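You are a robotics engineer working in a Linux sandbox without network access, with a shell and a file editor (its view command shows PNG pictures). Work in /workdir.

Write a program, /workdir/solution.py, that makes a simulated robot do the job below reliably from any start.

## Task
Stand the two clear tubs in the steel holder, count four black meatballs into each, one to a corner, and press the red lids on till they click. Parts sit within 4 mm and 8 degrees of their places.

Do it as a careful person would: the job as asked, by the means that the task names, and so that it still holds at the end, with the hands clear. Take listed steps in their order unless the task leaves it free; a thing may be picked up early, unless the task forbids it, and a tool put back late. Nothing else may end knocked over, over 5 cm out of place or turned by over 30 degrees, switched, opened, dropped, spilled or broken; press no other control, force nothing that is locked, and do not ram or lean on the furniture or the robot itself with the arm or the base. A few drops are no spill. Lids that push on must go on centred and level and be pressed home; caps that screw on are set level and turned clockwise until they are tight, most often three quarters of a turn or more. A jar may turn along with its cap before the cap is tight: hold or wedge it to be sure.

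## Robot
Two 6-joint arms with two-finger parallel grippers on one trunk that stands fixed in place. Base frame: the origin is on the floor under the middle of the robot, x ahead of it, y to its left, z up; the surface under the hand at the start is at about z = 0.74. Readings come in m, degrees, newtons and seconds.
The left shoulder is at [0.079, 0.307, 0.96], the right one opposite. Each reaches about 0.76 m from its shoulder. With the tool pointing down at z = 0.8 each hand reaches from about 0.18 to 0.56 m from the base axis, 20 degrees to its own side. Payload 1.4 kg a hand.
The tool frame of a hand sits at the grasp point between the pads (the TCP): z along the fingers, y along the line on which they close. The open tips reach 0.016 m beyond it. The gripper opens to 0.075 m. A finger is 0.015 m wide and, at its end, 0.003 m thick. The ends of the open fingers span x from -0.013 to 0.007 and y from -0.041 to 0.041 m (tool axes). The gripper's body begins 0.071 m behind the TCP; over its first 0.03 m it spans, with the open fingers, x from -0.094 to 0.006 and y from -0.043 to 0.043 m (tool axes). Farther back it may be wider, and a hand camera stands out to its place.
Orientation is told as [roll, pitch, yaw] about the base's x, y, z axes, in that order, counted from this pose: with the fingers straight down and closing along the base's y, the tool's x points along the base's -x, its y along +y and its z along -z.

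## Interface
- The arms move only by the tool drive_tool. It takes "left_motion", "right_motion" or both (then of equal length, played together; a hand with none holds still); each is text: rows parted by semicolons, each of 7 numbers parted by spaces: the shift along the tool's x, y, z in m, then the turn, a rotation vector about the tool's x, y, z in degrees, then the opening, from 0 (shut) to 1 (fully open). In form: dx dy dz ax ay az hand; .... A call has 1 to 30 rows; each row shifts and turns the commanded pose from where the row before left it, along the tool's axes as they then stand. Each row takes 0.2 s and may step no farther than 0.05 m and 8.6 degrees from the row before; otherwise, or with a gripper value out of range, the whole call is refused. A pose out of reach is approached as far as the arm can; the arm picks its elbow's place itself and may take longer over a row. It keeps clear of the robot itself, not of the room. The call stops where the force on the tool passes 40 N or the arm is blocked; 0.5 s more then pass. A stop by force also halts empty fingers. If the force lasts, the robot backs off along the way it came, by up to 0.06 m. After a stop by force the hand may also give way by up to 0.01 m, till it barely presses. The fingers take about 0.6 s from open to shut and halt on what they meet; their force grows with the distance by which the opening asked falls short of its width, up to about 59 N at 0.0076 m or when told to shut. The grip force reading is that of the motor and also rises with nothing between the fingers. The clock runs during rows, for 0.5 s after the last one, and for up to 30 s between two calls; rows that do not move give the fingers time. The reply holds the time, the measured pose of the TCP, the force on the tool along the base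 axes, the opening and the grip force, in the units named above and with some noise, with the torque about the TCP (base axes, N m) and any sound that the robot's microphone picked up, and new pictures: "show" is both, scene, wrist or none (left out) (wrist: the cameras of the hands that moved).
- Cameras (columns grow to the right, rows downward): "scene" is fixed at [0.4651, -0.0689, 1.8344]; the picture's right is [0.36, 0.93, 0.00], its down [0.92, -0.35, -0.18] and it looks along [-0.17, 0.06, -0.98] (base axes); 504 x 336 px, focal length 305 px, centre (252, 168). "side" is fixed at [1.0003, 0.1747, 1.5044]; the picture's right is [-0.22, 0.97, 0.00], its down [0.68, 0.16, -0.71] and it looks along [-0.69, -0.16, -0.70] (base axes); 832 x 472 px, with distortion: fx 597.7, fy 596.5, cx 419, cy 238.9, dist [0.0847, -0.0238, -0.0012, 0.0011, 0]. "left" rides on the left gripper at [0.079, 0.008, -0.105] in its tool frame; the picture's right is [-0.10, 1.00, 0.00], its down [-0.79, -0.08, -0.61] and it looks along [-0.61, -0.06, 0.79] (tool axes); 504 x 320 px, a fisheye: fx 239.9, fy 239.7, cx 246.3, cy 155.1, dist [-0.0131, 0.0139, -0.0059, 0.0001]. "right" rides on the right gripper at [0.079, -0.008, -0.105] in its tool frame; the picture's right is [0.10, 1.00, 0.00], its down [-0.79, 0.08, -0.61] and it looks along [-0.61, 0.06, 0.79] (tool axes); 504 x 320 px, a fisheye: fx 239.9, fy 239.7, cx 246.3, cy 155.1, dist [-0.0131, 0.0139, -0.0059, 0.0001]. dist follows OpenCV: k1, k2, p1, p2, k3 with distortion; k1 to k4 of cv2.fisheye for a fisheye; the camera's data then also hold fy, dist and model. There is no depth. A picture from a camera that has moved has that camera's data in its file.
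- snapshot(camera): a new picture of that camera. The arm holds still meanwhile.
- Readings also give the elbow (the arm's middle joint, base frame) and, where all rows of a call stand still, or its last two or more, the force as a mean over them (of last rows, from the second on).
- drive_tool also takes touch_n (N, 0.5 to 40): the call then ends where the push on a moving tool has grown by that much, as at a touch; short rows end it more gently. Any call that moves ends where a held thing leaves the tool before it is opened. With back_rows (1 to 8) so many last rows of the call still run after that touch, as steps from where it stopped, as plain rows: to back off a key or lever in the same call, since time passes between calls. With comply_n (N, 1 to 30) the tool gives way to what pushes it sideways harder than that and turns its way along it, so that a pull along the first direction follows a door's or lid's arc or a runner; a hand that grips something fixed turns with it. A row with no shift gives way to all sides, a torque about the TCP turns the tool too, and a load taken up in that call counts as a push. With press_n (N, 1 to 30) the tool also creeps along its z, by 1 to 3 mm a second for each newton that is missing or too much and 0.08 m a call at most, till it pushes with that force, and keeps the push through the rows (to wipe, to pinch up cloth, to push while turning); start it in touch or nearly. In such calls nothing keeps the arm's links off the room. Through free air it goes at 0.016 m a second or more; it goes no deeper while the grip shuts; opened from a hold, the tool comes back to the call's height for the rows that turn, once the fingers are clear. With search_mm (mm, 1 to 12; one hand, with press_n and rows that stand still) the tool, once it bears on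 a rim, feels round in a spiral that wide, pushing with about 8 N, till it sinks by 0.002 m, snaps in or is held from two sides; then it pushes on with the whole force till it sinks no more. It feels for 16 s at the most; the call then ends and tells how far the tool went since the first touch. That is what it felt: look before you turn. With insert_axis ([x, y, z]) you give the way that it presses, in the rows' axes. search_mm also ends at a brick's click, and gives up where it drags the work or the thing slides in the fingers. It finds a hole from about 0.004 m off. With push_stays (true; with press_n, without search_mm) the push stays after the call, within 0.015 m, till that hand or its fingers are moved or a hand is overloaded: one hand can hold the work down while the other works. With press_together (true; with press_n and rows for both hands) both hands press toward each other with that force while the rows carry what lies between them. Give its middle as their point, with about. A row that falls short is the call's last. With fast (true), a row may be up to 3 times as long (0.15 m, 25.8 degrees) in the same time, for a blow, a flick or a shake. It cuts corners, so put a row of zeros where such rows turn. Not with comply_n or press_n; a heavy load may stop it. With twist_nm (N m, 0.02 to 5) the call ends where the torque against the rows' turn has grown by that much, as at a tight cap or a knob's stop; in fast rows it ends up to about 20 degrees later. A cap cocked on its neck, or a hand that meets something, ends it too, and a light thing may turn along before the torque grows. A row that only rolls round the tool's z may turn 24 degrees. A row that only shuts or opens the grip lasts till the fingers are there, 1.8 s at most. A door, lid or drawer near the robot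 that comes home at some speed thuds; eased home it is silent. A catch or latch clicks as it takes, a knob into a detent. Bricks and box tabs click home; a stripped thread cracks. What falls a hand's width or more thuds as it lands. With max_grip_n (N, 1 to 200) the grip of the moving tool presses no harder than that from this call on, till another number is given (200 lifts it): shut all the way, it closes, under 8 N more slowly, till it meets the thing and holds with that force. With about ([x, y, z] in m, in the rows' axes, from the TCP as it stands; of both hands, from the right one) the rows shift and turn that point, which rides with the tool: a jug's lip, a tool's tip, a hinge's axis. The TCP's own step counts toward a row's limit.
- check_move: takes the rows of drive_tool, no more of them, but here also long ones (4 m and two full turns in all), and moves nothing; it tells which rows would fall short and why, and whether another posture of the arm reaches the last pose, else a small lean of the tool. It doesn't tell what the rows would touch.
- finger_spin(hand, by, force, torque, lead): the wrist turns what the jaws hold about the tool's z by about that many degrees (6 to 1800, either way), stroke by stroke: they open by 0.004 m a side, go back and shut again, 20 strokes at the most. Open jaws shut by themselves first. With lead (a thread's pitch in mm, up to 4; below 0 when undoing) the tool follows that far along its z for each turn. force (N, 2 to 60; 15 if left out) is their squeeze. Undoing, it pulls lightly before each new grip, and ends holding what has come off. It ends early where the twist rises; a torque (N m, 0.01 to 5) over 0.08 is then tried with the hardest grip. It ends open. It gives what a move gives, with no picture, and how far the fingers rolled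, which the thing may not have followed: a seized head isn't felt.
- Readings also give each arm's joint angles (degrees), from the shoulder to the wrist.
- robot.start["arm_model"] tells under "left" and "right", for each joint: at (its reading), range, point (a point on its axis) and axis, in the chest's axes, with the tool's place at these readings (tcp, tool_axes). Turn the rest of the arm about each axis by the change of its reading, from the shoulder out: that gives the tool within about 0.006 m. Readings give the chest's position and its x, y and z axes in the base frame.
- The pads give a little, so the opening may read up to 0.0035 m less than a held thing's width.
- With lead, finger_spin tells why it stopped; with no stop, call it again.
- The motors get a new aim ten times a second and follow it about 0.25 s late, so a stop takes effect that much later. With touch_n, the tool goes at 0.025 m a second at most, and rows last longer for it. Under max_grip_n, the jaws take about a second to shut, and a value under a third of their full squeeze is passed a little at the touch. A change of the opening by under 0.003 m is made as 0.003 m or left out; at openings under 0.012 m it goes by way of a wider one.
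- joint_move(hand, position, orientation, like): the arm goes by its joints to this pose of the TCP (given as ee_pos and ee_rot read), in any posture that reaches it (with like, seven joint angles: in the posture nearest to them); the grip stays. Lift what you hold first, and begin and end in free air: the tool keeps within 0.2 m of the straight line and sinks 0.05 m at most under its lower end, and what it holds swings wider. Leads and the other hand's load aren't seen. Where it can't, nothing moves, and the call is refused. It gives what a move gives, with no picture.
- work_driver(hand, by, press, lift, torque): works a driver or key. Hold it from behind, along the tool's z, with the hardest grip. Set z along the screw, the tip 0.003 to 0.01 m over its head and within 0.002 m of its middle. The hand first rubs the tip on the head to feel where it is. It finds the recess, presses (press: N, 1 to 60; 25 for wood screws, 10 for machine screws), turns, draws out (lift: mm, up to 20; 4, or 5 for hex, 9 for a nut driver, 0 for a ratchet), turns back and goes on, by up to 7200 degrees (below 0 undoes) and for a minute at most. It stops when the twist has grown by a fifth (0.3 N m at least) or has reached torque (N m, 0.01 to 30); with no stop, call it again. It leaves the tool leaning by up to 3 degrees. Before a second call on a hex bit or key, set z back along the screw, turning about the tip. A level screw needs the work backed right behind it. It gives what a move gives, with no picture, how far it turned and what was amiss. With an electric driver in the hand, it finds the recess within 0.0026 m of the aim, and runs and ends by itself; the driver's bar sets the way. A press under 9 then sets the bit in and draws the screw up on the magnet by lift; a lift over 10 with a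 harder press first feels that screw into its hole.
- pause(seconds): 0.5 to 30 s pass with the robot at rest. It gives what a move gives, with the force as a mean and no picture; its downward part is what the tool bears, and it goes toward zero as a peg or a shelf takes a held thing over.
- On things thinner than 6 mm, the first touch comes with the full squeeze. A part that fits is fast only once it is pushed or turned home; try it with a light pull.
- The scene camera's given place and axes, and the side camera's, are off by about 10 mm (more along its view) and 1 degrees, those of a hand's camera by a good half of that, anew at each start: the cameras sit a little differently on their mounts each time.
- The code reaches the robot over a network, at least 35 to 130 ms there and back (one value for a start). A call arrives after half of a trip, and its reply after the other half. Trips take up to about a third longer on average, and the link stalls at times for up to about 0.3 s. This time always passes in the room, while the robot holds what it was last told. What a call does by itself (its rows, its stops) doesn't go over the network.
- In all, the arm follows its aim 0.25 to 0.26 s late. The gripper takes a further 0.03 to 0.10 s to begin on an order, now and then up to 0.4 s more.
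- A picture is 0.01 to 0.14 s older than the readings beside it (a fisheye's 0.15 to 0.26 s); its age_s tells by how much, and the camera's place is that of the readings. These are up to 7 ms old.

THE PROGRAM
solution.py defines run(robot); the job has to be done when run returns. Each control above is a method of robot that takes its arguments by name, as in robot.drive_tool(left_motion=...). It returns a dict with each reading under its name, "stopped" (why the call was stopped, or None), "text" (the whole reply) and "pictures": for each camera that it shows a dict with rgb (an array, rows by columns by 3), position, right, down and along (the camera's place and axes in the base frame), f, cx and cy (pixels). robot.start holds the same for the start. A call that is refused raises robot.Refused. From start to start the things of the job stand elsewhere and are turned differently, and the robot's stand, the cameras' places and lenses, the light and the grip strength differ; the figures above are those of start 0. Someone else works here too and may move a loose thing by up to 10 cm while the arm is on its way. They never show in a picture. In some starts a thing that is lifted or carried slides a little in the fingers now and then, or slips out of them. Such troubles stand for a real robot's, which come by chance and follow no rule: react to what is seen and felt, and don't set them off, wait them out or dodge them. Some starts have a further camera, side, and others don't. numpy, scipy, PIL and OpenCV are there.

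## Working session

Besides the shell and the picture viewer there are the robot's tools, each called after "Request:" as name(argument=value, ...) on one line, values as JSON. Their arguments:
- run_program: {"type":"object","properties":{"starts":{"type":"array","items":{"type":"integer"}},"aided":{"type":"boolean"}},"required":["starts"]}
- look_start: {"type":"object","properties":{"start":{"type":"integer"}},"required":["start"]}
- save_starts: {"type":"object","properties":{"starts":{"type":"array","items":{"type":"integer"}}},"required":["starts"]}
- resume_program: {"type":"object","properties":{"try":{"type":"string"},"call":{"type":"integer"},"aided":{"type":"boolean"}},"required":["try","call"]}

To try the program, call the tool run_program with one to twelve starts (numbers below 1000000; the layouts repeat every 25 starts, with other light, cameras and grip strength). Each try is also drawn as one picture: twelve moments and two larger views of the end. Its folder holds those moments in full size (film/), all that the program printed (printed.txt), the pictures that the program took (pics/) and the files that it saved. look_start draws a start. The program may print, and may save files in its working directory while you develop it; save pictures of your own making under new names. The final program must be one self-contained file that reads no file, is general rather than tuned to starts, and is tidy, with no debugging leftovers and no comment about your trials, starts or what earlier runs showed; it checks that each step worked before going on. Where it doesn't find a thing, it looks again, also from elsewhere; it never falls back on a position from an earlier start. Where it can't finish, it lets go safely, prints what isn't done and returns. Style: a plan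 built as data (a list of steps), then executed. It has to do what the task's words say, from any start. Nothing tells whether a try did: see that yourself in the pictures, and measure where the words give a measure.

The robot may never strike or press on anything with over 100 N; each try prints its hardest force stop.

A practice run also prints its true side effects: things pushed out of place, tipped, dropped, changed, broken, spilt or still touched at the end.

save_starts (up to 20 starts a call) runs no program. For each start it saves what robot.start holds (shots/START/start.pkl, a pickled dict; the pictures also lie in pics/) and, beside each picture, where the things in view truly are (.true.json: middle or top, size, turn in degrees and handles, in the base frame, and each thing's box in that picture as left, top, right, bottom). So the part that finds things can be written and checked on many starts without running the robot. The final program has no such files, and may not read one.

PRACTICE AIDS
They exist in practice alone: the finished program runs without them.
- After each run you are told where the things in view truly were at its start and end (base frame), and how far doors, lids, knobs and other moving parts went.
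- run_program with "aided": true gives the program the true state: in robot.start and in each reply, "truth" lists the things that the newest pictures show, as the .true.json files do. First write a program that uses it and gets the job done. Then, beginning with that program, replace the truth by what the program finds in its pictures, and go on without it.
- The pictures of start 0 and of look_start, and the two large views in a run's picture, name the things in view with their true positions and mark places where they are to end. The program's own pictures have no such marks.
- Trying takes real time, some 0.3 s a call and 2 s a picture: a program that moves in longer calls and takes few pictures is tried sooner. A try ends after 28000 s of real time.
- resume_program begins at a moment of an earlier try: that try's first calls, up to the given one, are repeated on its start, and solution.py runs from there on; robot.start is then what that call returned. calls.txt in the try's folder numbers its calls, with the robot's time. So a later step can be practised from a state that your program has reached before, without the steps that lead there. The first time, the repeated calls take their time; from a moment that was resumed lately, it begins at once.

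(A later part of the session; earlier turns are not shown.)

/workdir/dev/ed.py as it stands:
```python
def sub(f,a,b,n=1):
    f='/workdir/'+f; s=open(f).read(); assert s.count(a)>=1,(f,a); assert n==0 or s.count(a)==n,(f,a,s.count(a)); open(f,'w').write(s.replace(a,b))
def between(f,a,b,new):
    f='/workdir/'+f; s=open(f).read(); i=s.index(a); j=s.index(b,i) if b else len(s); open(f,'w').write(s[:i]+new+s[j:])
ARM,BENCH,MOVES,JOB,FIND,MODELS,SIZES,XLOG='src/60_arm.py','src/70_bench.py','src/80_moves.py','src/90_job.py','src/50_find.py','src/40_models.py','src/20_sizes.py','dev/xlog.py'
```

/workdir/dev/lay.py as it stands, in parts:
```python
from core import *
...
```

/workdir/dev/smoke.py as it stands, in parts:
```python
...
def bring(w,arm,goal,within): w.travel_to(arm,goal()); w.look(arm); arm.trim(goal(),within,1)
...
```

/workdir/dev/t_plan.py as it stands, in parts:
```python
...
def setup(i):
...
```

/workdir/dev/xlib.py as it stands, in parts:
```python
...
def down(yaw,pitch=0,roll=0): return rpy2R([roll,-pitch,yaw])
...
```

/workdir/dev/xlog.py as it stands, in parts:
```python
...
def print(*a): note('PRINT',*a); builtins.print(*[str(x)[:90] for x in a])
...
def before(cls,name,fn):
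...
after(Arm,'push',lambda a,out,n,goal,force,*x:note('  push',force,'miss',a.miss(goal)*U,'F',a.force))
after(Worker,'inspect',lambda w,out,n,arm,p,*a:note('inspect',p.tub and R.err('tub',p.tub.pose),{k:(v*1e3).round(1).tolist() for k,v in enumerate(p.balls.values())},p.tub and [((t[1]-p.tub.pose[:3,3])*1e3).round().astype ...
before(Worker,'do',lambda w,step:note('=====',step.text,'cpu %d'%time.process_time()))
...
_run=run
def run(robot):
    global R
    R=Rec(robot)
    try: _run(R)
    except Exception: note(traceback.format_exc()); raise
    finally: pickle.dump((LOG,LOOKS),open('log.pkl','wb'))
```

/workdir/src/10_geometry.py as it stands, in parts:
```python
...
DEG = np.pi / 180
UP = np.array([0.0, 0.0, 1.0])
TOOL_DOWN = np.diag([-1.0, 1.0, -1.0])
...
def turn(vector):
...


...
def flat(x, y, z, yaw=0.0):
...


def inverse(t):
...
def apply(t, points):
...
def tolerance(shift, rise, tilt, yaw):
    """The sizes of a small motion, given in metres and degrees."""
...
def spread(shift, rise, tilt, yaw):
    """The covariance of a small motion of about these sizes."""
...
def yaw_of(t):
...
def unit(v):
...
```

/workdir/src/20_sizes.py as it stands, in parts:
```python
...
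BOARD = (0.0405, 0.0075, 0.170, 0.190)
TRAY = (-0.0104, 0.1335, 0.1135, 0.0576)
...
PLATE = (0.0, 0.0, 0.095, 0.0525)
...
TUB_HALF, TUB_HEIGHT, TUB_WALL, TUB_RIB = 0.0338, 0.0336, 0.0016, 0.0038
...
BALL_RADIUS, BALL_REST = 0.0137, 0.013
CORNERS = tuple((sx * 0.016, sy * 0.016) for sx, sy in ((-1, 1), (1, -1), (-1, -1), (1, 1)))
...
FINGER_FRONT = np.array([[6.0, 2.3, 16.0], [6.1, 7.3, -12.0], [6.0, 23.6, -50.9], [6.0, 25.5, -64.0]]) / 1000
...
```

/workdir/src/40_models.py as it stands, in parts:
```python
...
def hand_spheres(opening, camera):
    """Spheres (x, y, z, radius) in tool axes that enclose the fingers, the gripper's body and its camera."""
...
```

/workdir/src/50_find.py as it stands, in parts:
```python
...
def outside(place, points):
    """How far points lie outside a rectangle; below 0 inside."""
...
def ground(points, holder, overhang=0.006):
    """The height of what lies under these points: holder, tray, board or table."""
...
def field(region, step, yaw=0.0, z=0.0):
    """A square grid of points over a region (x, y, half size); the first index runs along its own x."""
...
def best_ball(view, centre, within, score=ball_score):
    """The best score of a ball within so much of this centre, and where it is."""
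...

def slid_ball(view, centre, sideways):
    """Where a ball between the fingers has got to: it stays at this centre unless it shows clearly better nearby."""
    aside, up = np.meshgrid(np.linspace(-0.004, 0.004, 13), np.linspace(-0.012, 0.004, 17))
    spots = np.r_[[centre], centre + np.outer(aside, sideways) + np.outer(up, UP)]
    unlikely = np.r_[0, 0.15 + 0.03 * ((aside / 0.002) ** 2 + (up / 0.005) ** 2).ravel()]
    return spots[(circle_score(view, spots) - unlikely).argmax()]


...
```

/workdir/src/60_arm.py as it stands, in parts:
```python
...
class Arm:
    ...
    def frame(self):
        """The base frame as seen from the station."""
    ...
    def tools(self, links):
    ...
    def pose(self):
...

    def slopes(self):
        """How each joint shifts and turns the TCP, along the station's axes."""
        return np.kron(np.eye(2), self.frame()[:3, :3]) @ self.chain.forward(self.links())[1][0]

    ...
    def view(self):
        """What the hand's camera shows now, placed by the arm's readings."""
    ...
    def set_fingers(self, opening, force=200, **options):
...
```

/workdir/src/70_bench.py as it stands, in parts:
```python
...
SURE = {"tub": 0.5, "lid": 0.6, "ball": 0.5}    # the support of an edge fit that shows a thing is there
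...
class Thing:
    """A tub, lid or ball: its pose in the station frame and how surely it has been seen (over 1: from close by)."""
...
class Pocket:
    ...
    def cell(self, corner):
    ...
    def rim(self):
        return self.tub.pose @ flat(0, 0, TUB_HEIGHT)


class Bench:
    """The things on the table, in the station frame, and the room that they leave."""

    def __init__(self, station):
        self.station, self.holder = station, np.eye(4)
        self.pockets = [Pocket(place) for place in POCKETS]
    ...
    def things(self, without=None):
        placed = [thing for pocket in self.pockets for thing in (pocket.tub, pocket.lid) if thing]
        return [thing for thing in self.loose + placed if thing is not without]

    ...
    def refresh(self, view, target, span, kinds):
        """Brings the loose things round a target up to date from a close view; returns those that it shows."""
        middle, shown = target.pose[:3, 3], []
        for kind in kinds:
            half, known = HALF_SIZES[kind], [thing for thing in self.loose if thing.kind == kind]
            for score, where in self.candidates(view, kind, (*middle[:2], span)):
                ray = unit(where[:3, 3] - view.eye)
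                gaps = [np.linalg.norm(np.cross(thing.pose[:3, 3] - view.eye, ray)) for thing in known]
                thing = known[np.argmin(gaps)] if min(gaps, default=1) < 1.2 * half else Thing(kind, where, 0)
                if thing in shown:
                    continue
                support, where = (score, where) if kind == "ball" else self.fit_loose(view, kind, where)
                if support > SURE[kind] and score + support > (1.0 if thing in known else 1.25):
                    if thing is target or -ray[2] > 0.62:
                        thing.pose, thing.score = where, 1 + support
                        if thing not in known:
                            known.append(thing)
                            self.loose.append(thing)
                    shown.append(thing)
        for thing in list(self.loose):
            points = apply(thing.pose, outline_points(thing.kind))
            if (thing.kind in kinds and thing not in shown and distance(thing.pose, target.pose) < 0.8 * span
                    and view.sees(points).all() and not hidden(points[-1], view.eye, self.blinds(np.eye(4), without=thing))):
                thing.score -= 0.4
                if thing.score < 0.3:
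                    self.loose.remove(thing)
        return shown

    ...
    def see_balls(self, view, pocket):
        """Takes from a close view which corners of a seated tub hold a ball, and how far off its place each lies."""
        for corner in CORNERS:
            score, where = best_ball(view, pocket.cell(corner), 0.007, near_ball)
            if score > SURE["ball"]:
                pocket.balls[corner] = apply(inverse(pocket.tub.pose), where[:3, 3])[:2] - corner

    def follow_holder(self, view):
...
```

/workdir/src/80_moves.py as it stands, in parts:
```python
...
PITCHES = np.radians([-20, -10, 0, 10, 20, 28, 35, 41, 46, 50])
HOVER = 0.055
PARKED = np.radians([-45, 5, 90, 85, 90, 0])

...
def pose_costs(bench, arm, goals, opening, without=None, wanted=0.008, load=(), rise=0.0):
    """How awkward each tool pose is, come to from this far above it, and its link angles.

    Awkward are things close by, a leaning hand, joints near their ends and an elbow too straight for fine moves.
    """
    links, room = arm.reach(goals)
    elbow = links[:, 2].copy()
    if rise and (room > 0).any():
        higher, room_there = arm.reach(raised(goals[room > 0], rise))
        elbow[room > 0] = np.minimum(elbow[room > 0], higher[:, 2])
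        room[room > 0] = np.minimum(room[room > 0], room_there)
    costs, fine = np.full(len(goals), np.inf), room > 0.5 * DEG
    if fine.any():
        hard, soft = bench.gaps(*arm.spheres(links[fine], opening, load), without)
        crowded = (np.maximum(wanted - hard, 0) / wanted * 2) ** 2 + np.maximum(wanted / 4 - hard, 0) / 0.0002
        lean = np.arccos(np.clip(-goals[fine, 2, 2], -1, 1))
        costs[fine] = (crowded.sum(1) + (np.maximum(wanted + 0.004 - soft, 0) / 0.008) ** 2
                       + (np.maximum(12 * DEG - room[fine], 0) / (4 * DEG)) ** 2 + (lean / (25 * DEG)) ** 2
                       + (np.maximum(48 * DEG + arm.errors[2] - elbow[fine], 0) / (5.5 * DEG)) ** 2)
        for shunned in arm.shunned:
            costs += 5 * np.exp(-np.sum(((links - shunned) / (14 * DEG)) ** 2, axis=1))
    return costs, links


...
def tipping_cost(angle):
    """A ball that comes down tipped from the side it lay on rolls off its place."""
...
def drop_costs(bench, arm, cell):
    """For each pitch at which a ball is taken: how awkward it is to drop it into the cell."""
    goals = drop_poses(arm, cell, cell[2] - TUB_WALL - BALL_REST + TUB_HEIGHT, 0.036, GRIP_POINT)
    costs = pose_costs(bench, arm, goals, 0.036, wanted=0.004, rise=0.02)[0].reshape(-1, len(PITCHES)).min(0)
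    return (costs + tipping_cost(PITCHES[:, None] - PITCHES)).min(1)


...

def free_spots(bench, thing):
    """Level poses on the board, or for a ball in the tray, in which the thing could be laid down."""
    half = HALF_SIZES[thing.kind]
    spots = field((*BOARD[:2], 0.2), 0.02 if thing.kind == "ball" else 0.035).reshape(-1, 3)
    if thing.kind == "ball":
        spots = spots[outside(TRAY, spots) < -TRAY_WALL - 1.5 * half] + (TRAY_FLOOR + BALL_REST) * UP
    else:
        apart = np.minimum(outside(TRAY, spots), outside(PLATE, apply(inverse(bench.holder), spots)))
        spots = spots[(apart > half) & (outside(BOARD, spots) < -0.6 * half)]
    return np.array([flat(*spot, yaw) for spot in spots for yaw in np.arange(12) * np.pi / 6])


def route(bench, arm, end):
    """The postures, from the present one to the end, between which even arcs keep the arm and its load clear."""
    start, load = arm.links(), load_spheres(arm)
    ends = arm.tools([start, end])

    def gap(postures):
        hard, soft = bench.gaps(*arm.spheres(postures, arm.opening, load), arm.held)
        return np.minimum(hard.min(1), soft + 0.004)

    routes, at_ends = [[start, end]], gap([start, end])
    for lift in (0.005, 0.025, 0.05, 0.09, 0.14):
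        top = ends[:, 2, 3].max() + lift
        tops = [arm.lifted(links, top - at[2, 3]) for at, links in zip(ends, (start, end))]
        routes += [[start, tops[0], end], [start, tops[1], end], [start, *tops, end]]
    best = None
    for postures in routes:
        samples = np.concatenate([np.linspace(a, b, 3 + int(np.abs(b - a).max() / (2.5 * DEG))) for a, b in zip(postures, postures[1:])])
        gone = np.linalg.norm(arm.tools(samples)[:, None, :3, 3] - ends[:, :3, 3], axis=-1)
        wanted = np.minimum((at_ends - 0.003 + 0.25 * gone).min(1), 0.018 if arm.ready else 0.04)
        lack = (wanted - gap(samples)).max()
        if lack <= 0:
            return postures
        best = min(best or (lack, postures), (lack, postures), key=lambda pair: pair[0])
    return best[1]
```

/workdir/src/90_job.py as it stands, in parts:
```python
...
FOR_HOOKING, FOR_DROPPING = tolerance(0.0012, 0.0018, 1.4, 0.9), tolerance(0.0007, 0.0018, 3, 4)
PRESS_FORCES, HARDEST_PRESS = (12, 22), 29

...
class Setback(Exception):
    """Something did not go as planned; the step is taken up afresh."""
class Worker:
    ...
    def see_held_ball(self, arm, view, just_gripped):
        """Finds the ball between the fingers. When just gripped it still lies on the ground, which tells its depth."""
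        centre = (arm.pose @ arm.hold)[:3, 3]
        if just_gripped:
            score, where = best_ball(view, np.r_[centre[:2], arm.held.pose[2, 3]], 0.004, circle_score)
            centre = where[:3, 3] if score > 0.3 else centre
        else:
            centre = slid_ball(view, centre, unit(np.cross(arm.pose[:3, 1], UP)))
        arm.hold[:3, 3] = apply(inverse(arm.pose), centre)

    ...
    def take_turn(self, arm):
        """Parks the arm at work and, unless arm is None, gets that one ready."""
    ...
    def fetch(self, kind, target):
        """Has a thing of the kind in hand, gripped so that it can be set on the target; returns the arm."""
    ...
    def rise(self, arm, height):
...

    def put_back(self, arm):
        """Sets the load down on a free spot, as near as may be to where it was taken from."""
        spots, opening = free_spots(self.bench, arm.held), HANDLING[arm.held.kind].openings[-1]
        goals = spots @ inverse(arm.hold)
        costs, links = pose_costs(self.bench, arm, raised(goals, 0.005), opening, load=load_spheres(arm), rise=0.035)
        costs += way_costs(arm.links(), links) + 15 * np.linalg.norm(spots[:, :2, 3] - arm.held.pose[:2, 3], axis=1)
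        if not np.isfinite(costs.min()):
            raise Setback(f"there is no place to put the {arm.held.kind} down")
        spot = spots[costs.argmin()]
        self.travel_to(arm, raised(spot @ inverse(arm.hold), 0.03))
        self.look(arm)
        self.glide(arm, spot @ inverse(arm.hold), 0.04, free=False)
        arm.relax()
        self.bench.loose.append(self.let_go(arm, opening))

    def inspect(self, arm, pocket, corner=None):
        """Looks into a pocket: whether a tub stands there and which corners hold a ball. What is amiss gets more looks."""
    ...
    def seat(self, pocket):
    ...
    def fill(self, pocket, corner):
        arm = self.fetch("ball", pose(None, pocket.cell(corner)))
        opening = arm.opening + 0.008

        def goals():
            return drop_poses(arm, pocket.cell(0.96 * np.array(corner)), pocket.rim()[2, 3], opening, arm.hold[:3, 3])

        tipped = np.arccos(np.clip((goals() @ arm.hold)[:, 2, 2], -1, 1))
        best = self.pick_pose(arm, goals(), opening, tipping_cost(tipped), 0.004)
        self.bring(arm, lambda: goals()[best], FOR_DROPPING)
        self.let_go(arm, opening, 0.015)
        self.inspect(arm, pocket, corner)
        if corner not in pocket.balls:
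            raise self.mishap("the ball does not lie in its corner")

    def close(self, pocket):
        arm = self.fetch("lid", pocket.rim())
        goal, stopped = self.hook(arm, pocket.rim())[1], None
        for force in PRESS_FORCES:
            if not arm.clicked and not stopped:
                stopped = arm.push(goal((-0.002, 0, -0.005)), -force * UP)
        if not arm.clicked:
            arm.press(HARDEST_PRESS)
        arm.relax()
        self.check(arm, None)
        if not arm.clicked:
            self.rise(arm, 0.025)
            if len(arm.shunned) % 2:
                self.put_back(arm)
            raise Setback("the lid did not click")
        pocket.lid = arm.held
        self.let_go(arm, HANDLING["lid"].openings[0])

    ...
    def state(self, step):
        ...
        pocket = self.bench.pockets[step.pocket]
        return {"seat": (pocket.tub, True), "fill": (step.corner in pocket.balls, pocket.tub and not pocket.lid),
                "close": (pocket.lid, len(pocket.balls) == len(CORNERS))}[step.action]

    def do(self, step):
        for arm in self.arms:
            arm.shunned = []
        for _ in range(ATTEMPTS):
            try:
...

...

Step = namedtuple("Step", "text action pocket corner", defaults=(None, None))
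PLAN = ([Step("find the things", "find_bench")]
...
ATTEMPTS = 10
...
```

View /tmp/show.png

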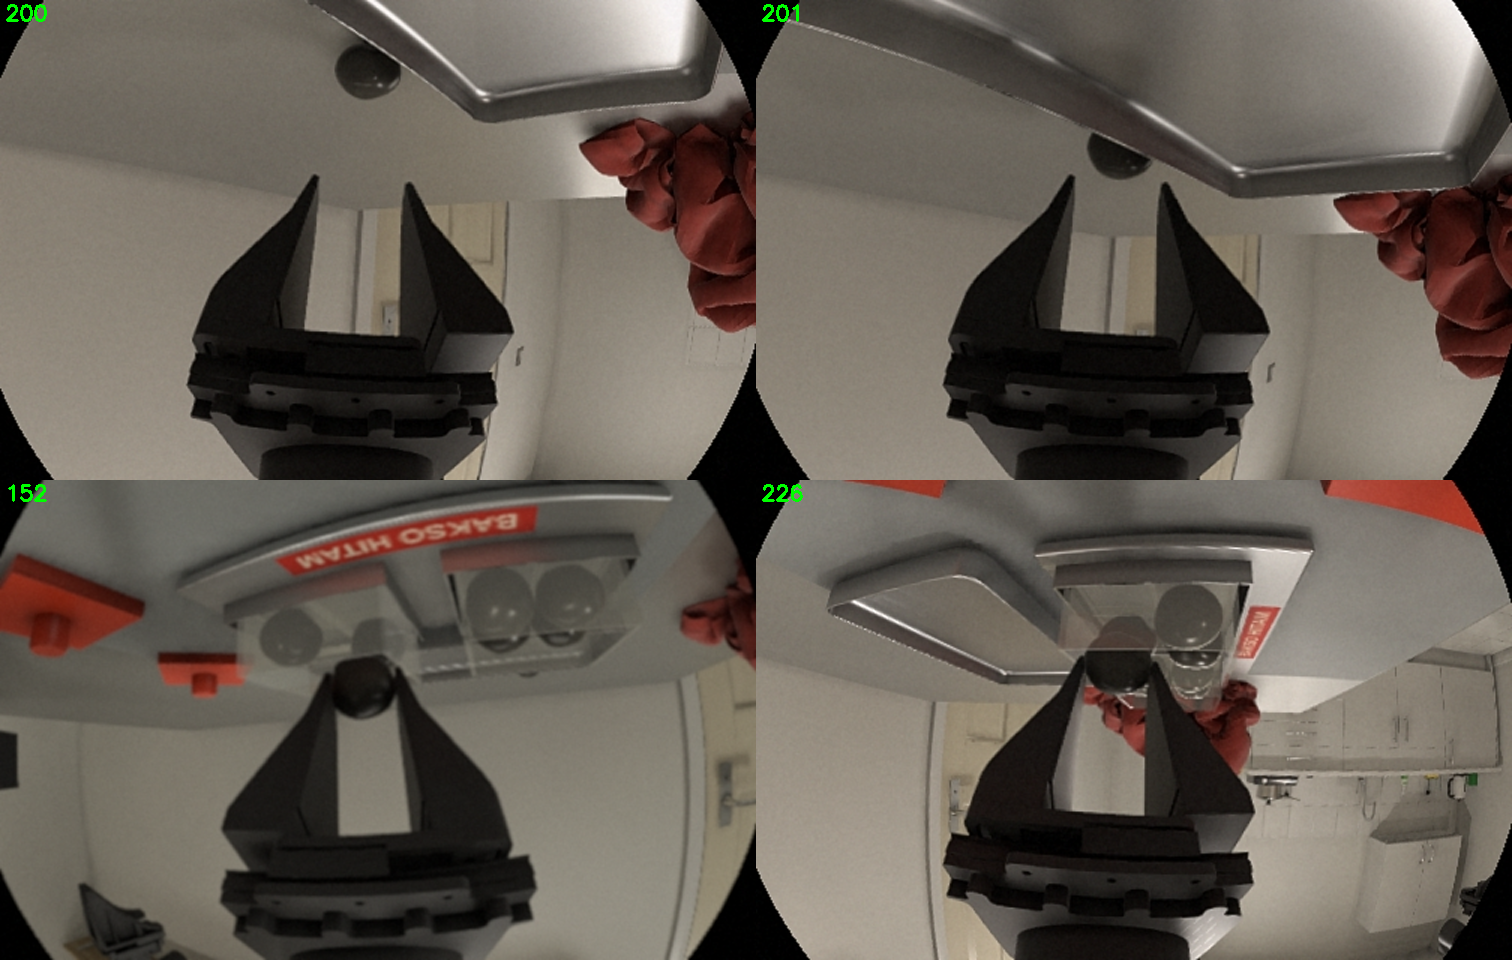

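```bash
cd /workdir/dev; cat > /tmp/e2.py <<'E'
from ed import *
sub(FIND,'''def slid_ball(''','''def steadied(eye, seen, known):
    """Where a ball lies that is seen at one point and was known at another: a level view tells little of how far off it is."""
    ray = unit(seen - eye)
    level = unit(ray * [1, 1, 0])
    beyond = (known - seen) @ level
    return seen + level * beyond / (1 + (1.4 * ray[2] / (ray @ level)) ** 2) / (1 + (beyond / 0.016) ** 4)


def slid_ball(''')
sub(BENCH,'''        placed = [thing for pocket in self.pockets for thing in (pocket.tub, pocket.lid) if thing]
''','''        placed = [thing for pocket in self.pockets for thing in (pocket.tub, pocket.lid, *pocket.balls.values()) if thing]
''')
sub(BENCH,'''                    if thing is target or -ray[2] > 0.62:
                        thing.pose''','''                    if thing is target or -ray[2] > 0.62:
                        if kind == "ball":
                            where = pose(None, steadied(view.eye, where[:3, 3], thing.pose[:3, 3]))
                        thing.pose''')
sub(BENCH,'''        """Takes from a close view which corners of a seated tub hold a ball, and how far off its place each lies."""
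        for corner in CORNERS:
            score, where = best_ball(view, pocket.cell(corner), 0.007, near_ball)
            if score > SURE["ball"]:
                pocket.balls[corner] = apply(inverse(pocket.tub.pose), where[:3, 3])[:2] - corner
''','''        """Takes from a close view which corners of a seated tub hold a ball, and where just each lies."""
        for corner in CORNERS:
            score, where = best_ball(view, pocket.cell(0.92 * np.array(corner)), 0.007, near_ball)
            if score > SURE["ball"]:
                pocket.balls[corner] = Thing("ball", where, 1 + score)
''')
sub(BENCH,'''        return self.tub.pose @ flat(0, 0, TUB_HEIGHT)
''','''        return self.tub.pose @ flat(0, 0, TUB_HEIGHT)

    def astray(self):
        """The corners whose ball lies too far in, the worst first. Outward, the walls keep it near enough."""
        offsets = {corner: apply(inverse(self.tub.pose), ball.pose[:3, 3])[:2] - corner for corner, ball in self.balls.items()}
        return sorted((corner for corner, off in offsets.items() if np.linalg.norm(off) > 0.0025 and off @ unit(corner) < 0.0006),
                      key=lambda corner: -np.linalg.norm(offsets[corner]))
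''')
sub(MOVES,'''    return (costs + tipping_cost(PITCHES[:, None] - PITCHES)).min(1)
''','''    return np.where(PITCHES > STEEP_LEAN, 5, (costs + tipping_cost(PITCHES[:, None] - PITCHES)).min(1))


def spread_poses(pocket, corner):
    """Tool poses with the shut fingertips amid a tub's balls, such that they open along the corner's diagonal."""
    tips = [pocket.cell(shift * unit(np.array([corner[1], -corner[0]]))) + 0.003 * UP for shift in (-0.0015, 0, 0.0015)]
    turns = [turn([0, 0, yaw_of(pocket.tub.pose) + np.arctan2(corner[1], corner[0]) + side * np.pi / 2]) for side in (1, -1)]
    leans = [turn([roll * DEG, -pitch * DEG, 0]) @ TOOL_DOWN for roll in (-24, -12, 0, 12, 24) for pitch in (-25, -12, 0, 12, 25)]
    return np.array([pose(a @ b, tip) @ pose(None, [0, 0, -FINGER_FRONT[0, 2]]) for tip in tips for a in turns for b in leans])


def spread_opening(arm, tool, centre):
    """The opening at which a finger of the tool in this pose has pushed a ball's centre as far as this point."""
    openings, local = np.arange(0.012, 0.022, 0.0005), apply(inverse(tool), centre)
    spheres = np.array([hand_spheres(opening, arm.mount[:3, 3]) for opening in openings])
    gaps = (np.linalg.norm(spheres[..., :3] - local, axis=-1) - spheres[..., 3]).min(1)
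    return openings[np.abs(gaps - BALL_RADIUS).argmin()]
''')
sub(MOVES,'''HOVER = 0.055
''','''STEEP_LEAN = 31 * DEG                           # beyond it the camera cannot tell how deep a ball sits in the fingers
HOVER = 0.055
''')
between(MOVES,'def free_spots(','def route(','''def lean_of(tools):
    return np.arccos(np.clip(-tools[..., 2, 2], -1, 1))


def free_spots(bench, thing):
    """Level poses on the board, for a ball also in the tray, in which the thing could be laid down."""
    spots = field((*BOARD[:2], 0.2), 0.03).reshape(-1, 3)
    apart = np.minimum(outside(TRAY, spots), outside(PLATE, apply(inverse(bench.holder), spots)))
    free = (apart > 0.035) & (outside(BOARD, spots) < -0.022)
    if thing.kind == "ball":
        free |= outside(TRAY, spots) < -0.028
        spots[:, 2] = ground(spots, bench.holder) + BALL_REST
    return np.array([flat(*spot, yaw) for spot in spots[free] for yaw in np.arange(12) * np.pi / 6])


''')
sub(MOVES,'''        lean = np.arccos(np.clip(-goals[fine, 2, 2], -1, 1))
''','')
sub(MOVES,'(lean / (25 * DEG)) ** 2','(lean_of(goals[fine]) / (25 * DEG)) ** 2')
sub(JOB,'''            centre = where[:3, 3] if score > 0.3 else centre
''','''            centre = steadied(view.eye, where[:3, 3], centre) if score > 0.3 else centre
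''')
sub(JOB,'''    def put_back(self, arm):
        """Sets the load down on a free spot, as near as may be to where it was taken from."""
''','''    def put_back(self, arm, home=None):
        """Sets the load down on a free spot, as near as may be to the point home or to where it was taken from."""
        home = arm.held.pose[:3, 3] if home is None else home
''')
sub(JOB,'''15 * np.linalg.norm(spots[:, :2, 3] - arm.held.pose[:2, 3], axis=1)''','''25 * np.linalg.norm(spots[:, :3, 3] - home, axis=1)''')
sub(JOB,'''        arm = self.fetch("ball", pose(None, pocket.cell(corner)))
''','''        """Drops a ball into the corner. One that could only be taken with a far leaning hand is first laid down nearer."""
        target = pose(None, pocket.cell(corner))
        arm = self.fetch("ball", target)
        if lean_of(arm.pose) > STEEP_LEAN:
            self.put_back(arm, arm.shoulder() + 0.42 * unit(target[:3, 3] - arm.shoulder()))
            arm = self.fetch("ball", target)
''')
sub(JOB,'0.96 * np.array(corner)','0.98 * np.array(corner)')
sub(JOB,'''    def close(self, pocket):
''','''    def spread(self, pocket):
        """Moves a ball that lies too far in out to its corner: the shut fingertips dip into the tub's middle and open."""
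        corner = pocket.astray()[0]
        goals = spread_poses(pocket, corner)
        costs = np.array([pose_costs(self.bench, arm, goals, 0, wanted=0.0035, rise=0.025)[0] + 4 * (arm is not self.active)
                          for arm in self.arms])
        if not costs.min() < 60:
            raise Setback("there is no room for the fingertips")
        which, best = np.unravel_index(costs.argmin(), costs.shape)
        arm = self.arms[which]
        self.take_turn(arm)
        arm.set_fingers(0, 15)
        self.bring(arm, lambda: goals[best], FOR_SPREADING)
        arm.set_fingers(spread_opening(arm, arm.pose, pocket.cell(1.05 * np.array(corner))))
        arm.set_fingers(0, 15)
        self.rise(arm, 0.03)
        self.inspect(arm, pocket)
        if pocket.astray():
            raise Setback("a ball lies off its place")

    def close(self, pocket):
''')
sub(JOB,'''PRESS_FORCES,''','''FOR_SPREADING = tolerance(0.001, 0.002, 4, 7)
PRESS_FORCES,''')
sub(JOB,'''        return {"seat": (pocket.tub, True), "fill": (step.corner in pocket.balls, pocket.tub and not pocket.lid),
''','''        return {"seat": (pocket.tub, True), "fill": (step.corner in pocket.balls, pocket.tub and not pocket.lid),
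                "spread": (not pocket.astray(), not pocket.lid),
''')
sub(JOB,'for _ in range(ATTEMPTS):','for _ in range(step.attempts):')
between(JOB,'Step = namedtuple','def run(','''Step = namedtuple("Step", "text action attempts pocket corner", defaults=(None, None))


def filling(k):
    """The steps that fill tub k, diagonal by diagonal."""
    steps = []
    for n, corner in enumerate(CORNERS):
        steps += [Step(f"put ball {n + 1} into tub {k + 1}", "fill", 10, k, corner)]
        steps += [Step(f"see that {n + 1} balls sit in the corners of tub {k + 1}", "spread", 4, k)] * (n % 2)
    return steps


PLAN = [Step("find the things", "find_bench", 5),
        *(Step(f"stand tub {k + 1} in the holder", "seat", 10, k) for k in (0, 1)),
        *filling(0), *filling(1),
        *(Step(f"press the lid onto tub {k + 1}", "close", 10, k) for k in (0, 1))]


''')
sub(ARM,'''    def slopes(self):
''','''    def shoulder(self):
        return apply(self.frame(), self.chain.points[1])

    def slopes(self):
''')
sub(XLOG,'''{k:(v*1e3).round(1).tolist() for k,v in enumerate(p.balls.values())}''','''[((v.pose[:2,3]-p.tub.pose[:2,3])*1e3).round(1).tolist() for v in p.balls.values()]''')
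E
PYTHONPATH=. python /tmp/e2.py; cd ..; dev/mk dev/xlog.py; cat dev/state.py dev/xresume.py dev/smoke.py
```

```text
# python dev/state.py <run> <call> : replays the run offline up to the first step/attempt start at that call, writes /tmp/state.py (embeds the state)
import sys,pickle,glob,os,types,zlib,base64,numpy as np
d=glob.glob('/workdir/runs/'+sys.argv[1])[0]; N=int(sys.argv[2])
LOG=pickle.load(open(d+'/log.pkl','rb'))[0]
os.makedirs('/tmp/smoke',exist_ok=True); os.chdir('/tmp/smoke')
M=types.ModuleType('oldsol'); sys.modules['oldsol']=M; exec(compile(open(d+'/solution.py').read(),'old','exec'),M.__dict__)
class Done(BaseException): pass
class Robot:
    class Refused(Exception): pass
    start=LOG[0][2]; n=0
    def __getattr__(s,name):
        def f(**k):
            s.n+=1; assert LOG[s.n][0]==name,(s.n,name); assert s.n<=N,'passed'
            return LOG[s.n][2]
        return f
r=Robot(); old=M.Worker.state
def state(w,step):
    if r.n==N:
        S=dict(arms=[{k:v for k,v in a.__dict__.items() if k not in('robot','reply','chain')} for a in w.arms],active=w.arms.index(w.active) if w.active else None,
               bench={k:(v.astype(np.float16) if k=='pile_gaps' else v) for k,v in w.bench.__dict__.items() if k!='pile_points'},worker={k:v for k,v in w.__dict__.items() if k not in('robot','arms','active','bench')},
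               start={k:v for k,v in LOG[0][2].items() if k!='pictures'},cams=list(LOG[0][2]['pictures']))
        open('/tmp/state.py','w').write('\nSTATE=%r\n'%base64.b64encode(zlib.compress(pickle.dumps(S),9)).decode()); print('saved before',step.text); raise Done
    return old(w,step)
M.Worker.state=state
try: M.run(r)
except Done: pass

import zlib,base64,io
class _U(pickle.Unpickler):
    def find_class(s,m,n): return globals()[n] if m=='oldsol' else super().find_class(m,n)
def restore(robot):
    S=_U(io.BytesIO(zlib.decompress(base64.b64decode(STATE)))).load(); now=robot.start
    fake=dict(rgb=np.zeros((8,8,3)),f=100,cx=4,cy=4,right=[1,0,0],down=[0,1,0],along=[0,0,1],position=[0,0,0])
    robot.start=dict(S['start'],pictures={c:fake for c in S['cams']}); robot.see(robot.start); robot.see(now)
    w=Worker(robot); w.__dict__.update(S['worker']); w.bench=Bench(S['bench']['station']); w.bench.__dict__.update(S['bench']); w.bench.pile_gaps=w.bench.pile_gaps.astype(float)
    for a,d in zip(w.arms,S['arms']): a.__dict__.update(d); a.read(now)
    w.active=None if S['active'] is None else w.arms[S['active']]
    return w
def _run(robot):
    w=restore(robot)
    if 'experiment' in globals(): return experiment(w)
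    for step in PLAN: w.do(step)
    w.withdraw()
    for step in PLAN:
        if not w.state(step)[0]: print("not done:", step.text)
# replays the nearest logged reply: only to shake out Python errors
import sys,pickle,glob,runpy,os,numpy as np
from scipy.spatial.transform import Rotation as Ro
LOG=pickle.load(open(glob.glob('/workdir/runs/'+sys.argv[1])[0]+'/log.pkl','rb'))[0]; N=int(sys.argv[2])
D=np.diag([-1.,1,-1])
def T(r,h): return np.array(r[h+'_ee_pos']),Ro.from_euler('xyz',r[h+'_ee_rot'],degrees=True).as_matrix()@D
class Done(BaseException): pass
class Robot:
    class Refused(Exception): pass
    start=LOG[0][2]; n=0
    def __init__(s): s.c={h:T(s.start,h) for h in('left','right')}; s.L={h:[(T(r,h),r) for n,k,r in LOG[:185] if h+'_motion' in k] for h in s.c}; s.w={'left':.075,'right':.075}
    def joint_move(s,hand,position,orientation,like):
        s.c[hand]=np.array(position),Ro.from_euler('xyz',orientation,degrees=True).as_matrix()@D; return s.start
    def snapshot(s,camera): return [r for n,k,r in LOG if n=='snapshot' and k['camera']==camera][0]
    def drive_tool(s,**k):
        s.n+=1
        if s.n>N: raise Done
        h='left' if 'left_motion' in k else 'right'; p,R=s.c[h]
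        for row in k[h+'_motion'].split(';'):
            v=np.array(row.split(),float); assert np.isfinite(v).all() and np.linalg.norm(v[:3])<=.05 and np.linalg.norm(v[3:6])<=8.6; p=p+R@v[:3]; R=R@Ro.from_rotvec(v[3:6],degrees=True).as_matrix()
        s.c[h]=p,R
        C=[x for x in s.L[h] if 'show' not in k or h in x[1]['pictures']] or [((p,R),s.start)]
        t,r=min(C,key=lambda x:np.linalg.norm(x[0][0]-p)+.03*np.linalg.norm(x[0][1]-R)+abs(x[1][h+'_gripper_width']-v[6]*.075)*(1 if v[6] else 0)+(0.03*(x[1][h+'_grasp_force']<3) if not v[6] else 0))
        if 'max_grip_n' in k: s.w[h]={12:.0655,5:.0275,30:.021}.get(k['max_grip_n'],v[6]*.075)
        return dict(r,stopped=None,heard='click' if 'press_n' in k else None,**{h+'_gripper_width':s.w[h]})
os.makedirs('/tmp/smoke',exist_ok=True); os.chdir('/tmp/smoke')
sys.path.insert(0,'/workdir'); import solution as G
def bring(w,arm,goal,within): w.travel_to(arm,goal()); w.look(arm); arm.trim(goal(),within,1)
G.Worker.bring=bring; G.Worker.expect=lambda *a:None; G.ATTEMPTS=1; _st=G.Worker.state
def state(w,step):
    if step.action in('fill','close'):
        p=w.bench.pockets[step.pocket]; p.tub=p.tub or G.Thing('tub',w.bench.seat(p),2.); return (False,True) if step.pocket==0 and step.corner in(None,G.CORNERS[0]) else (True,True)
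    return _st(w,step)
G.Worker.state=state
try: G.run(Robot())
except Done: print('cut')
```

```bash
cd /workdir/dev; sed -i 's/G.ATTEMPTS=1;/G.PLAN=[s._replace(attempts=1) for s in G.PLAN];/' smoke.py; cat > t_spread.py <<'E'
from t_plan import *
for i in(6,0,8,11):
    W,B=setup(i); B.loose=[t for t in B.loose if t.kind=='lid']
    for p in B.pockets: p.tub=Thing('tub',B.seat(p),2)
    for p in B.pockets:
        for n in(1,3):
            p.balls={c:Thing('ball',pose(None,p.cell(np.array(c)*(([.75,1] if k==n else 1)))),2) for k,c in enumerate(CORNERS[:n+1])}
            c=p.astray()[0]; g=spread_poses(p,c); out=[]
            for a in W.arms:
                co,L=pose_costs(B,a,g,0,wanted=.0035,rise=.025); b=co.argmin()
                if np.isfinite(co[b]): out.append('%s %.1f k%d roll %d pitch %d gap %.1f open %.1f el %d'%(a.hand[0],co[b],b//50,(b%25//5-2)*12,(b%5-2)*12,1e3*B.gaps(*a.spheres(L[b:b+1],0))[0].min(),1e3*spread_opening(a,g[b],p.cell(1.05*np.array(c))),L[b,2]/DEG))
            print(i,apply(B.station,p.tub.pose[:3,3]),n,out)
E
python t_spread.py
```

```text
6 [ 0.43 -0.05  0.76] 1 ['r 0.0 k0 roll 0 pitch 0 gap 4.1 open 16.5 el 68', 'l 0.5 k2 roll 12 pitch 12 gap 3.6 open 14.5 el 70']
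6 [ 0.43 -0.05  0.76] 3 ['r 0.4 k1 roll 0 pitch 12 gap 3.0 open 16.5 el 82', 'l 0.6 k1 roll -12 pitch 12 gap 2.9 open 19.0 el 69']
6 [ 0.37 -0.12  0.76] 1 ['r 0.0 k0 roll 0 pitch 0 gap 4.1 open 16.5 el 104', 'l 0.5 k2 roll 12 pitch 12 gap 3.6 open 14.5 el 64']
6 [ 0.37 -0.12  0.76] 3 ['r 0.4 k1 roll 0 pitch 12 gap 3.0 open 16.5 el 113', 'l 0.6 k1 roll -12 pitch 12 gap 2.9 open 19.0 el 68']
0 [ 0.5  -0.05  0.76] 1 ['r 0.2 k0 roll -12 pitch 0 gap 3.6 open 14.5 el 62', 'l 1.2 k2 roll 12 pitch 24 gap 3.5 open 15.0 el 64']
0 [ 0.5  -0.05  0.76] 3 ['r 0.4 k1 roll 0 pitch 12 gap 3.0 open 16.5 el 54', 'l 1.4 k0 roll -12 pitch 24 gap 2.9 open 17.5 el 64']
0 [ 0.44 -0.12  0.76] 1 ['r 0.0 k0 roll 0 pitch 0 gap 4.1 open 16.5 el 84', 'l 1.2 k2 roll 12 pitch 24 gap 3.5 open 15.0 el 66']
0 [ 0.44 -0.12  0.76] 3 ['r 0.4 k1 roll 0 pitch 12 gap 3.0 open 16.5 el 94', 'l 1.4 k0 roll -12 pitch 24 gap 2.9 open 17.5 el 65']
8 [ 0.54 -0.09  0.76] 1 ['r 0.2 k0 roll 0 pitch -12 gap 4.3 open 16.5 el 59', 'l 2.6 k2 roll 24 pitch 24 gap 2.0 open 12.0 el 58']
8 [ 0.54 -0.09  0.76] 3 ['r 0.6 k1 roll 12 pitch 12 gap 2.9 open 15.0 el 56', 'l 2.1 k0 roll -24 pitch 24 gap 2.7 open 21.5 el 53']
8 [ 0.47 -0.16  0.76] 1 ['r 0.0 k0 roll 0 pitch 0 gap 4.1 open 16.5 el 88', 'l 2.6 k2 roll 24 pitch 24 gap 2.0 open 12.0 el 57']
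8 [ 0.47 -0.16  0.76] 3 ['r 0.4 k1 roll 0 pitch 12 gap 3.0 open 16.5 el 87', 'l 2.1 k0 roll -24 pitch 24 gap 2.7 open 21.5 el 58']
11 [0.54 0.05 0.76] 1 ['r 1.4 k0 roll -24 pitch 12 gap 2.7 open 12.0 el 50', 'l 0.5 k2 roll 12 pitch 12 gap 3.6 open 14.5 el 61']
11 [0.54 0.05 0.76] 3 ['r 1.7 k0 roll 12 pitch 24 gap 2.9 open 14.5 el 47', 'l 1.0 k1 roll -12 pitch 12 gap 2.9 open 19.0 el 47']
11 [ 0.47 -0.02  0.76] 1 ['r 0.2 k0 roll -12 pitch 0 gap 3.6 open 14.5 el 62', 'l 0.4 k2 roll 12 pitch 0 gap 3.7 open 14.5 el 49']
11 [ 0.47 -0.02  0.76] 3 ['r 0.4 k1 roll 0 pitch 12 gap 3.0 open 16.5 el 58', 'l 0.6 k1 roll -12 pitch 12 gap 2.9 open 19.0 el 64']
```

```bash
cd /workdir/dev; cat > /tmp/e3.py <<'E'
from ed import *
between(MOVES,'    tips = [pocket.cell(shift','    turns = [turn','''    spots = [pocket.cell(shift * unit(np.array([corner[1], -corner[0]]))) + 0.008 * UP for shift in (-0.002, -0.001, 0, 0.001, 0.002)]
''')
sub(MOVES,'''pose(a @ b, tip) @ pose(None, [0, 0, -FINGER_FRONT[0, 2]]) for tip in tips for''','''pose(a @ b, spot) @ pose(None, [0, 0, -0.011]) for spot in spots for''')
E
PYTHONPATH=. python /tmp/e3.py; python t_spread.py | head -12; cat > xaim.py <<'E'

_drop_poses=drop_poses
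def drop_poses(arm,cell,rim,opening,centre):
    if arm.held:
        p=min(W_.bench.pockets,key=lambda p:np.linalg.norm(p.tub.pose[:2,3]-cell[:2])); s=np.sign(cell-p.tub.pose[:3,3])*[1,1,0]
        cell=cell-s*[[.004,0,0],[0,.0045,0],[.003,.003,0],[.005,-.001,0],[0,0,0]][(len(p.balls)*2+sum(len(q.balls) for q in W_.bench.pockets)+int(arm.told[2,3]*0))%5]
    return _drop_poses(arm,cell,rim,opening,centre)
before(Worker,'do',lambda w,s:globals().update(W_=w))
E
cd ..; dev/mk dev/xlog.py dev/xaim.py;  OMP_NUM_THREADS=1 timeout 500 python dev/smoke.py '008*' 200 2>&1 | tail -8
```

```text
6 [ 0.43 -0.05  0.76] 1 ['r 0.0 k0 roll 0 pitch 0 gap 4.1 open 16.5 el 69', 'l 0.5 k0 roll 12 pitch 12 gap 4.3 open 16.5 el 68']
6 [ 0.43 -0.05  0.76] 3 ['r 0.3 k3 roll 0 pitch 12 gap 3.1 open 16.5 el 82', 'l 0.6 k3 roll -12 pitch 12 gap 2.9 open 17.0 el 68']
6 [ 0.37 -0.12  0.76] 1 ['r 0.0 k0 roll 0 pitch 0 gap 4.1 open 16.5 el 104', 'l 0.5 k0 roll 12 pitch 12 gap 4.3 open 16.5 el 61']
6 [ 0.37 -0.12  0.76] 3 ['r 0.3 k3 roll 0 pitch 12 gap 3.1 open 16.5 el 113', 'l 0.6 k3 roll -12 pitch 12 gap 2.9 open 17.0 el 68']
0 [ 0.5  -0.05  0.76] 1 ['r 0.2 k0 roll -12 pitch 0 gap 4.7 open 16.5 el 62', 'l 1.2 k0 roll 24 pitch 12 gap 3.7 open 14.5 el 62']
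0 [ 0.5  -0.05  0.76] 3 ['r 0.3 k3 roll 0 pitch 12 gap 3.1 open 16.5 el 54', 'l 1.2 k3 roll -12 pitch 24 gap 3.4 open 16.0 el 64']
0 [ 0.44 -0.12  0.76] 1 ['r 0.0 k0 roll 0 pitch 0 gap 4.1 open 16.5 el 84', 'l 1.2 k0 roll 24 pitch 12 gap 3.7 open 14.5 el 56']
0 [ 0.44 -0.12  0.76] 3 ['r 0.3 k3 roll 0 pitch 12 gap 3.1 open 16.5 el 94', 'l 1.2 k3 roll -12 pitch 24 gap 3.4 open 16.0 el 64']
8 [ 0.54 -0.09  0.76] 1 ['r 0.2 k0 roll 0 pitch -12 gap 4.3 open 16.5 el 59', 'l 1.9 k3 roll 24 pitch 24 gap 3.6 open 15.0 el 56']
8 [ 0.54 -0.09  0.76] 3 ['r 0.6 k3 roll 12 pitch 12 gap 2.9 open 17.0 el 56', 'l 2.0 k3 roll -24 pitch 24 gap 3.2 open 18.0 el 52']
8 [ 0.47 -0.16  0.76] 1 ['r 0.0 k0 roll 0 pitch 0 gap 4.1 open 16.5 el 88', 'l 1.9 k3 roll 24 pitch 24 gap 3.6 open 15.0 el 55']
8 [ 0.47 -0.16  0.76] 3 ['r 0.3 k3 roll 0 pitch 12 gap 3.1 open 16.5 el 87', 'l 2.0 k3 roll -24 pitch 24 gap 3.2 open 18.0 el 57']
undefined W_ drop_poses
  File "/workdir/solution.py", line 1915, in goals
    return drop_poses(arm, pocket.cell(0.98 * np.array(corner)), pocket.rim()[2, 3], opening, arm.hold[:3, 3])
  File "/workdir/solution.py", line 2131, in drop_poses
    p=min(W_.bench.pockets,key=lambda p:np.linalg.norm(p.tub.pose[:2,3]-cell[:2])); s=np.sign(cell-p.tub.pose[:3,3])*[1,1,0]
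  File "/workdir/solution.py", line 2131, in <lambda>
    p=min(W_.bench.pockets,key=lambda p:np.linalg.norm(p.tub.pose[:2,3]-cell[:2])); s=np.sign(cell-p.tub.pose[:3,3])*[1,1,0]
                                                       ^^^^^^^^^^
AttributeError: 'NoneType' object has no attribute 'pose'
```

```bash
cd /workdir; sed -i 's/p=min(W_.bench.pockets,/p=min([q for q in W_.bench.pockets if q.tub],/' dev/xaim.py; dev/mk dev/xlog.py dev/xaim.py;  OMP_NUM_THREADS=1 timeout 500 python dev/smoke.py '008*' 200 2>&1 | tail -8
```

```text
undefined W_ drop_poses
stand tub 1 in the holder: the tub caught on the holder
stand tub 2 in the holder: the tub caught on the holder
see that 2 balls sit in the corners of tub 1: a ball lies off its place
see that 4 balls sit in the corners of tub 1: a ball lies off its place
not done: put ball 1 into tub 1
not done: see that 2 balls sit in the corners of tub 1
not done: see that 4 balls sit in the corners of tub 1
not done: press the lid onto tub 1
```

Request:
run_program(starts=[333,335,320], aided=true)

```text
start 333: the program ran to its end; ended at 877 s after 340 calls; force stops 0; side effects: none; picture: runs/016_start333/film.png
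truly, at the start (base frame, m): portion tub middle [0.421, 0.032, 0.767], turned 56.0 degrees; boiled meatball middle [0.64, -0.014, 0.751], turned 44.0 degrees; boiled meatball middle [0.602, -0.174, 0.764], turned 6.0 degrees; boiled meatball middle [0.465, -0.031, 0.763], turned 97.0 degrees; boiled meatball middle [0.496, -0.327, 0.763], turned -9.0 degrees; portion tub middle [0.35, -0.056, 0.767], turned 2.0 degrees; boiled meatball middle [0.67, -0.165, 0.764], turned 158.0 degrees; boiled meatball middle [0.611, -0.243, 0.764], turned -75.0 degrees; boiled meatball middle [0.426, -0.225, 0.763], turned 47.0 degrees; boiled meatball middle [0.564, -0.272, 0.764], turned -33.0 degrees; tub lid middle [0.327, -0.175, 0.762], turned -135.0 degrees; tub lid middle [0.379, -0.277, 0.762], turned -132.0 degrees; grey work board middle [0.477, -0.152, 0.753], turned -135.0 degrees; tub holder middle [0.5, -0.118, 0.759], turned -135.0 degrees
truly, at the end (base frame, m): portion tub middle [0.54, -0.089, 0.775], turned 45.0 degrees; boiled meatball middle [0.473, -0.183, 0.772], turned 29.0 degrees; boiled meatball middle [0.496, -0.157, 0.773], turned 23.0 degrees; boiled meatball middle [0.539, -0.065, 0.774], turned 91.0 degrees; boiled meatball middle [0.518, -0.092, 0.773], turned -47.0 degrees; portion tub middle [0.473, -0.158, 0.775], turned -45.0 degrees; boiled meatball middle [0.474, -0.133, 0.773], turned 149.0 degrees; boiled meatball middle [0.449, -0.157, 0.773], turned -80.0 degrees; boiled meatball middle [0.541, -0.113, 0.773], turned 37.0 degrees; boiled meatball middle [0.563, -0.088, 0.774], turned 2.0 degrees; tub lid middle [0.54, -0.089, 0.798], turned -45.0 degrees; tub lid middle [0.473, -0.158, 0.798], turned -134.0 degrees
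stand tub 2 in the holder: the tub caught on the holder
see that 4 balls sit in the corners of tub 2: a ball lies off its place
see that 4 balls sit in the corners of tub 2: a ball lies off its place

start 335: the program ran to its end; ended at 790 s after 281 calls; force stops 0; side effects: none; picture: runs/016_start335/film.png
truly, at the start (base frame, m): portion tub middle [0.475, 0.017, 0.767], turned 150.0 degrees; boiled meatball middle [0.373, 0.04, 0.753], turned -71.0 degrees; boiled meatball middle [0.602, -0.174, 0.764], turned 6.0 degrees; boiled meatball middle [0.631, -0.068, 0.763], turned -39.0 degrees; boiled meatball middle [0.53, -0.24, 0.764], turned -42.0 degrees; portion tub middle [0.344, -0.044, 0.767], turned 157.0 degrees; boiled meatball middle [0.703, -0.225, 0.753], turned -65.0 degrees; boiled meatball middle [0.674, -0.166, 0.764], turned -158.0 degrees; boiled meatball middle [0.578, -0.269, 0.764], turned 19.0 degrees; boiled meatball middle [0.53, -0.339, 0.763], turned 50.0 degrees; tub lid middle [0.327, -0.175, 0.762], turned -135.0 degrees; tub lid middle [0.411, -0.297, 0.762], turned -1.0 degrees; grey work board middle [0.477, -0.152, 0.753], turned -135.0 degrees; tub holder middle [0.5, -0.118, 0.759], turned -135.0 degrees
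truly, at the end (base frame, m): portion tub middle [0.473, -0.158, 0.775], turned 135.0 degrees; boiled meatball middle [0.517, -0.089, 0.773], turned -103.0 degrees; boiled meatball middle [0.564, -0.089, 0.773], turned 2.0 degrees; boiled meatball middle [0.473, -0.133, 0.773], turned -43.0 degrees; boiled meatball middle [0.497, -0.157, 0.773], turned -31.0 degrees; portion tub middle [0.54, -0.089, 0.775], turned 135.0 degrees; boiled meatball middle [0.473, -0.183, 0.773], turned -70.0 degrees; boiled meatball middle [0.452, -0.162, 0.773], turned -161.0 degrees; boiled meatball middle [0.538, -0.064, 0.773], turned 60.0 degrees; boiled meatball middle [0.538, -0.113, 0.773], turned 58.0 degrees; tub lid middle [0.54, -0.089, 0.798], turned -136.0 degrees; tub lid middle [0.473, -0.158, 0.798], turned 46.0 degrees
see that 4 balls sit in the corners of tub 1: a ball lies off its place

start 320: the program ran to its end; ended at 637 s after 225 calls; force stops 0; side effects: none; picture: runs/016_start320/film.png
truly, at the start (base frame, m): portion tub middle [0.421, -0.025, 0.767], turned -135.0 degrees; boiled meatball middle [0.595, -0.045, 0.751], turned -163.0 degrees; boiled meatball middle [0.567, -0.209, 0.764], turned 6.0 degrees; boiled meatball middle [0.53, -0.24, 0.764], turned -97.0 degrees; boiled meatball middle [0.433, -0.379, 0.763], turned 11.0 degrees; portion tub middle [0.325, -0.1, 0.767], turned -150.0 degrees; boiled meatball middle [0.703, -0.173, 0.752], turned 138.0 degrees; boiled meatball middle [0.598, -0.237, 0.764], turned 78.0 degrees; boiled meatball middle [0.564, -0.274, 0.764], turned -167.0 degrees; boiled meatball middle [0.514, 0.038, 0.753], turned -65.0 degrees; tub lid middle [0.292, -0.21, 0.762],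 turned -135.0 degrees; tub lid middle [0.348, -0.286, 0.762], turned -121.0 degrees; grey work board middle [0.442, -0.187, 0.753], turned -135.0 degrees; tub holder middle [0.465, -0.154, 0.759], turned -135.0 degrees; red t-shirt middle [0.668, 0.042, 0.784], its own corners (two of the hem, then the upper outer ends) [[0.607, -0.03, 0.743], [0.662, 0.063, 0.742], [0.702, -0.106, 0.752], [0.577, 0.035, 0.741]], the middle of its top edge [0.769, 0.097, 0.745], 12% lying open
truly, at the end (base frame, m): portion tub middle [0.506, -0.125, 0.775], turned -135.0 degrees; boiled meatball middle [0.438, -0.17, 0.771], turned -169.0 degrees; boiled meatball middle [0.505, -0.15, 0.773], turned 12.0 degrees; boiled meatball middle [0.529, -0.125, 0.773], turned -122.0 degrees; boiled meatball middle [0.48, -0.126, 0.773], turned 27.0 degrees; portion tub middle [0.438, -0.193, 0.775], turned -135.0 degrees; boiled meatball middle [0.437, -0.215, 0.772], turned 177.0 degrees; boiled meatball middle [0.462, -0.194, 0.773], turned 97.0 degrees; boiled meatball middle [0.508, -0.102, 0.773], turned -165.0 degrees; boiled meatball middle [0.413, -0.193, 0.773], turned -82.0 degrees; tub lid middle [0.438, -0.193, 0.798], turned -135.0 degrees; tub lid middle [0.506, -0.125, 0.798], turned -134.0 degrees; grey work board middle [0.442, -0.187, 0.753], turned -135.0 degrees; tub holder middle [0.465, -0.153, 0.759], turned -135.0 degrees
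```

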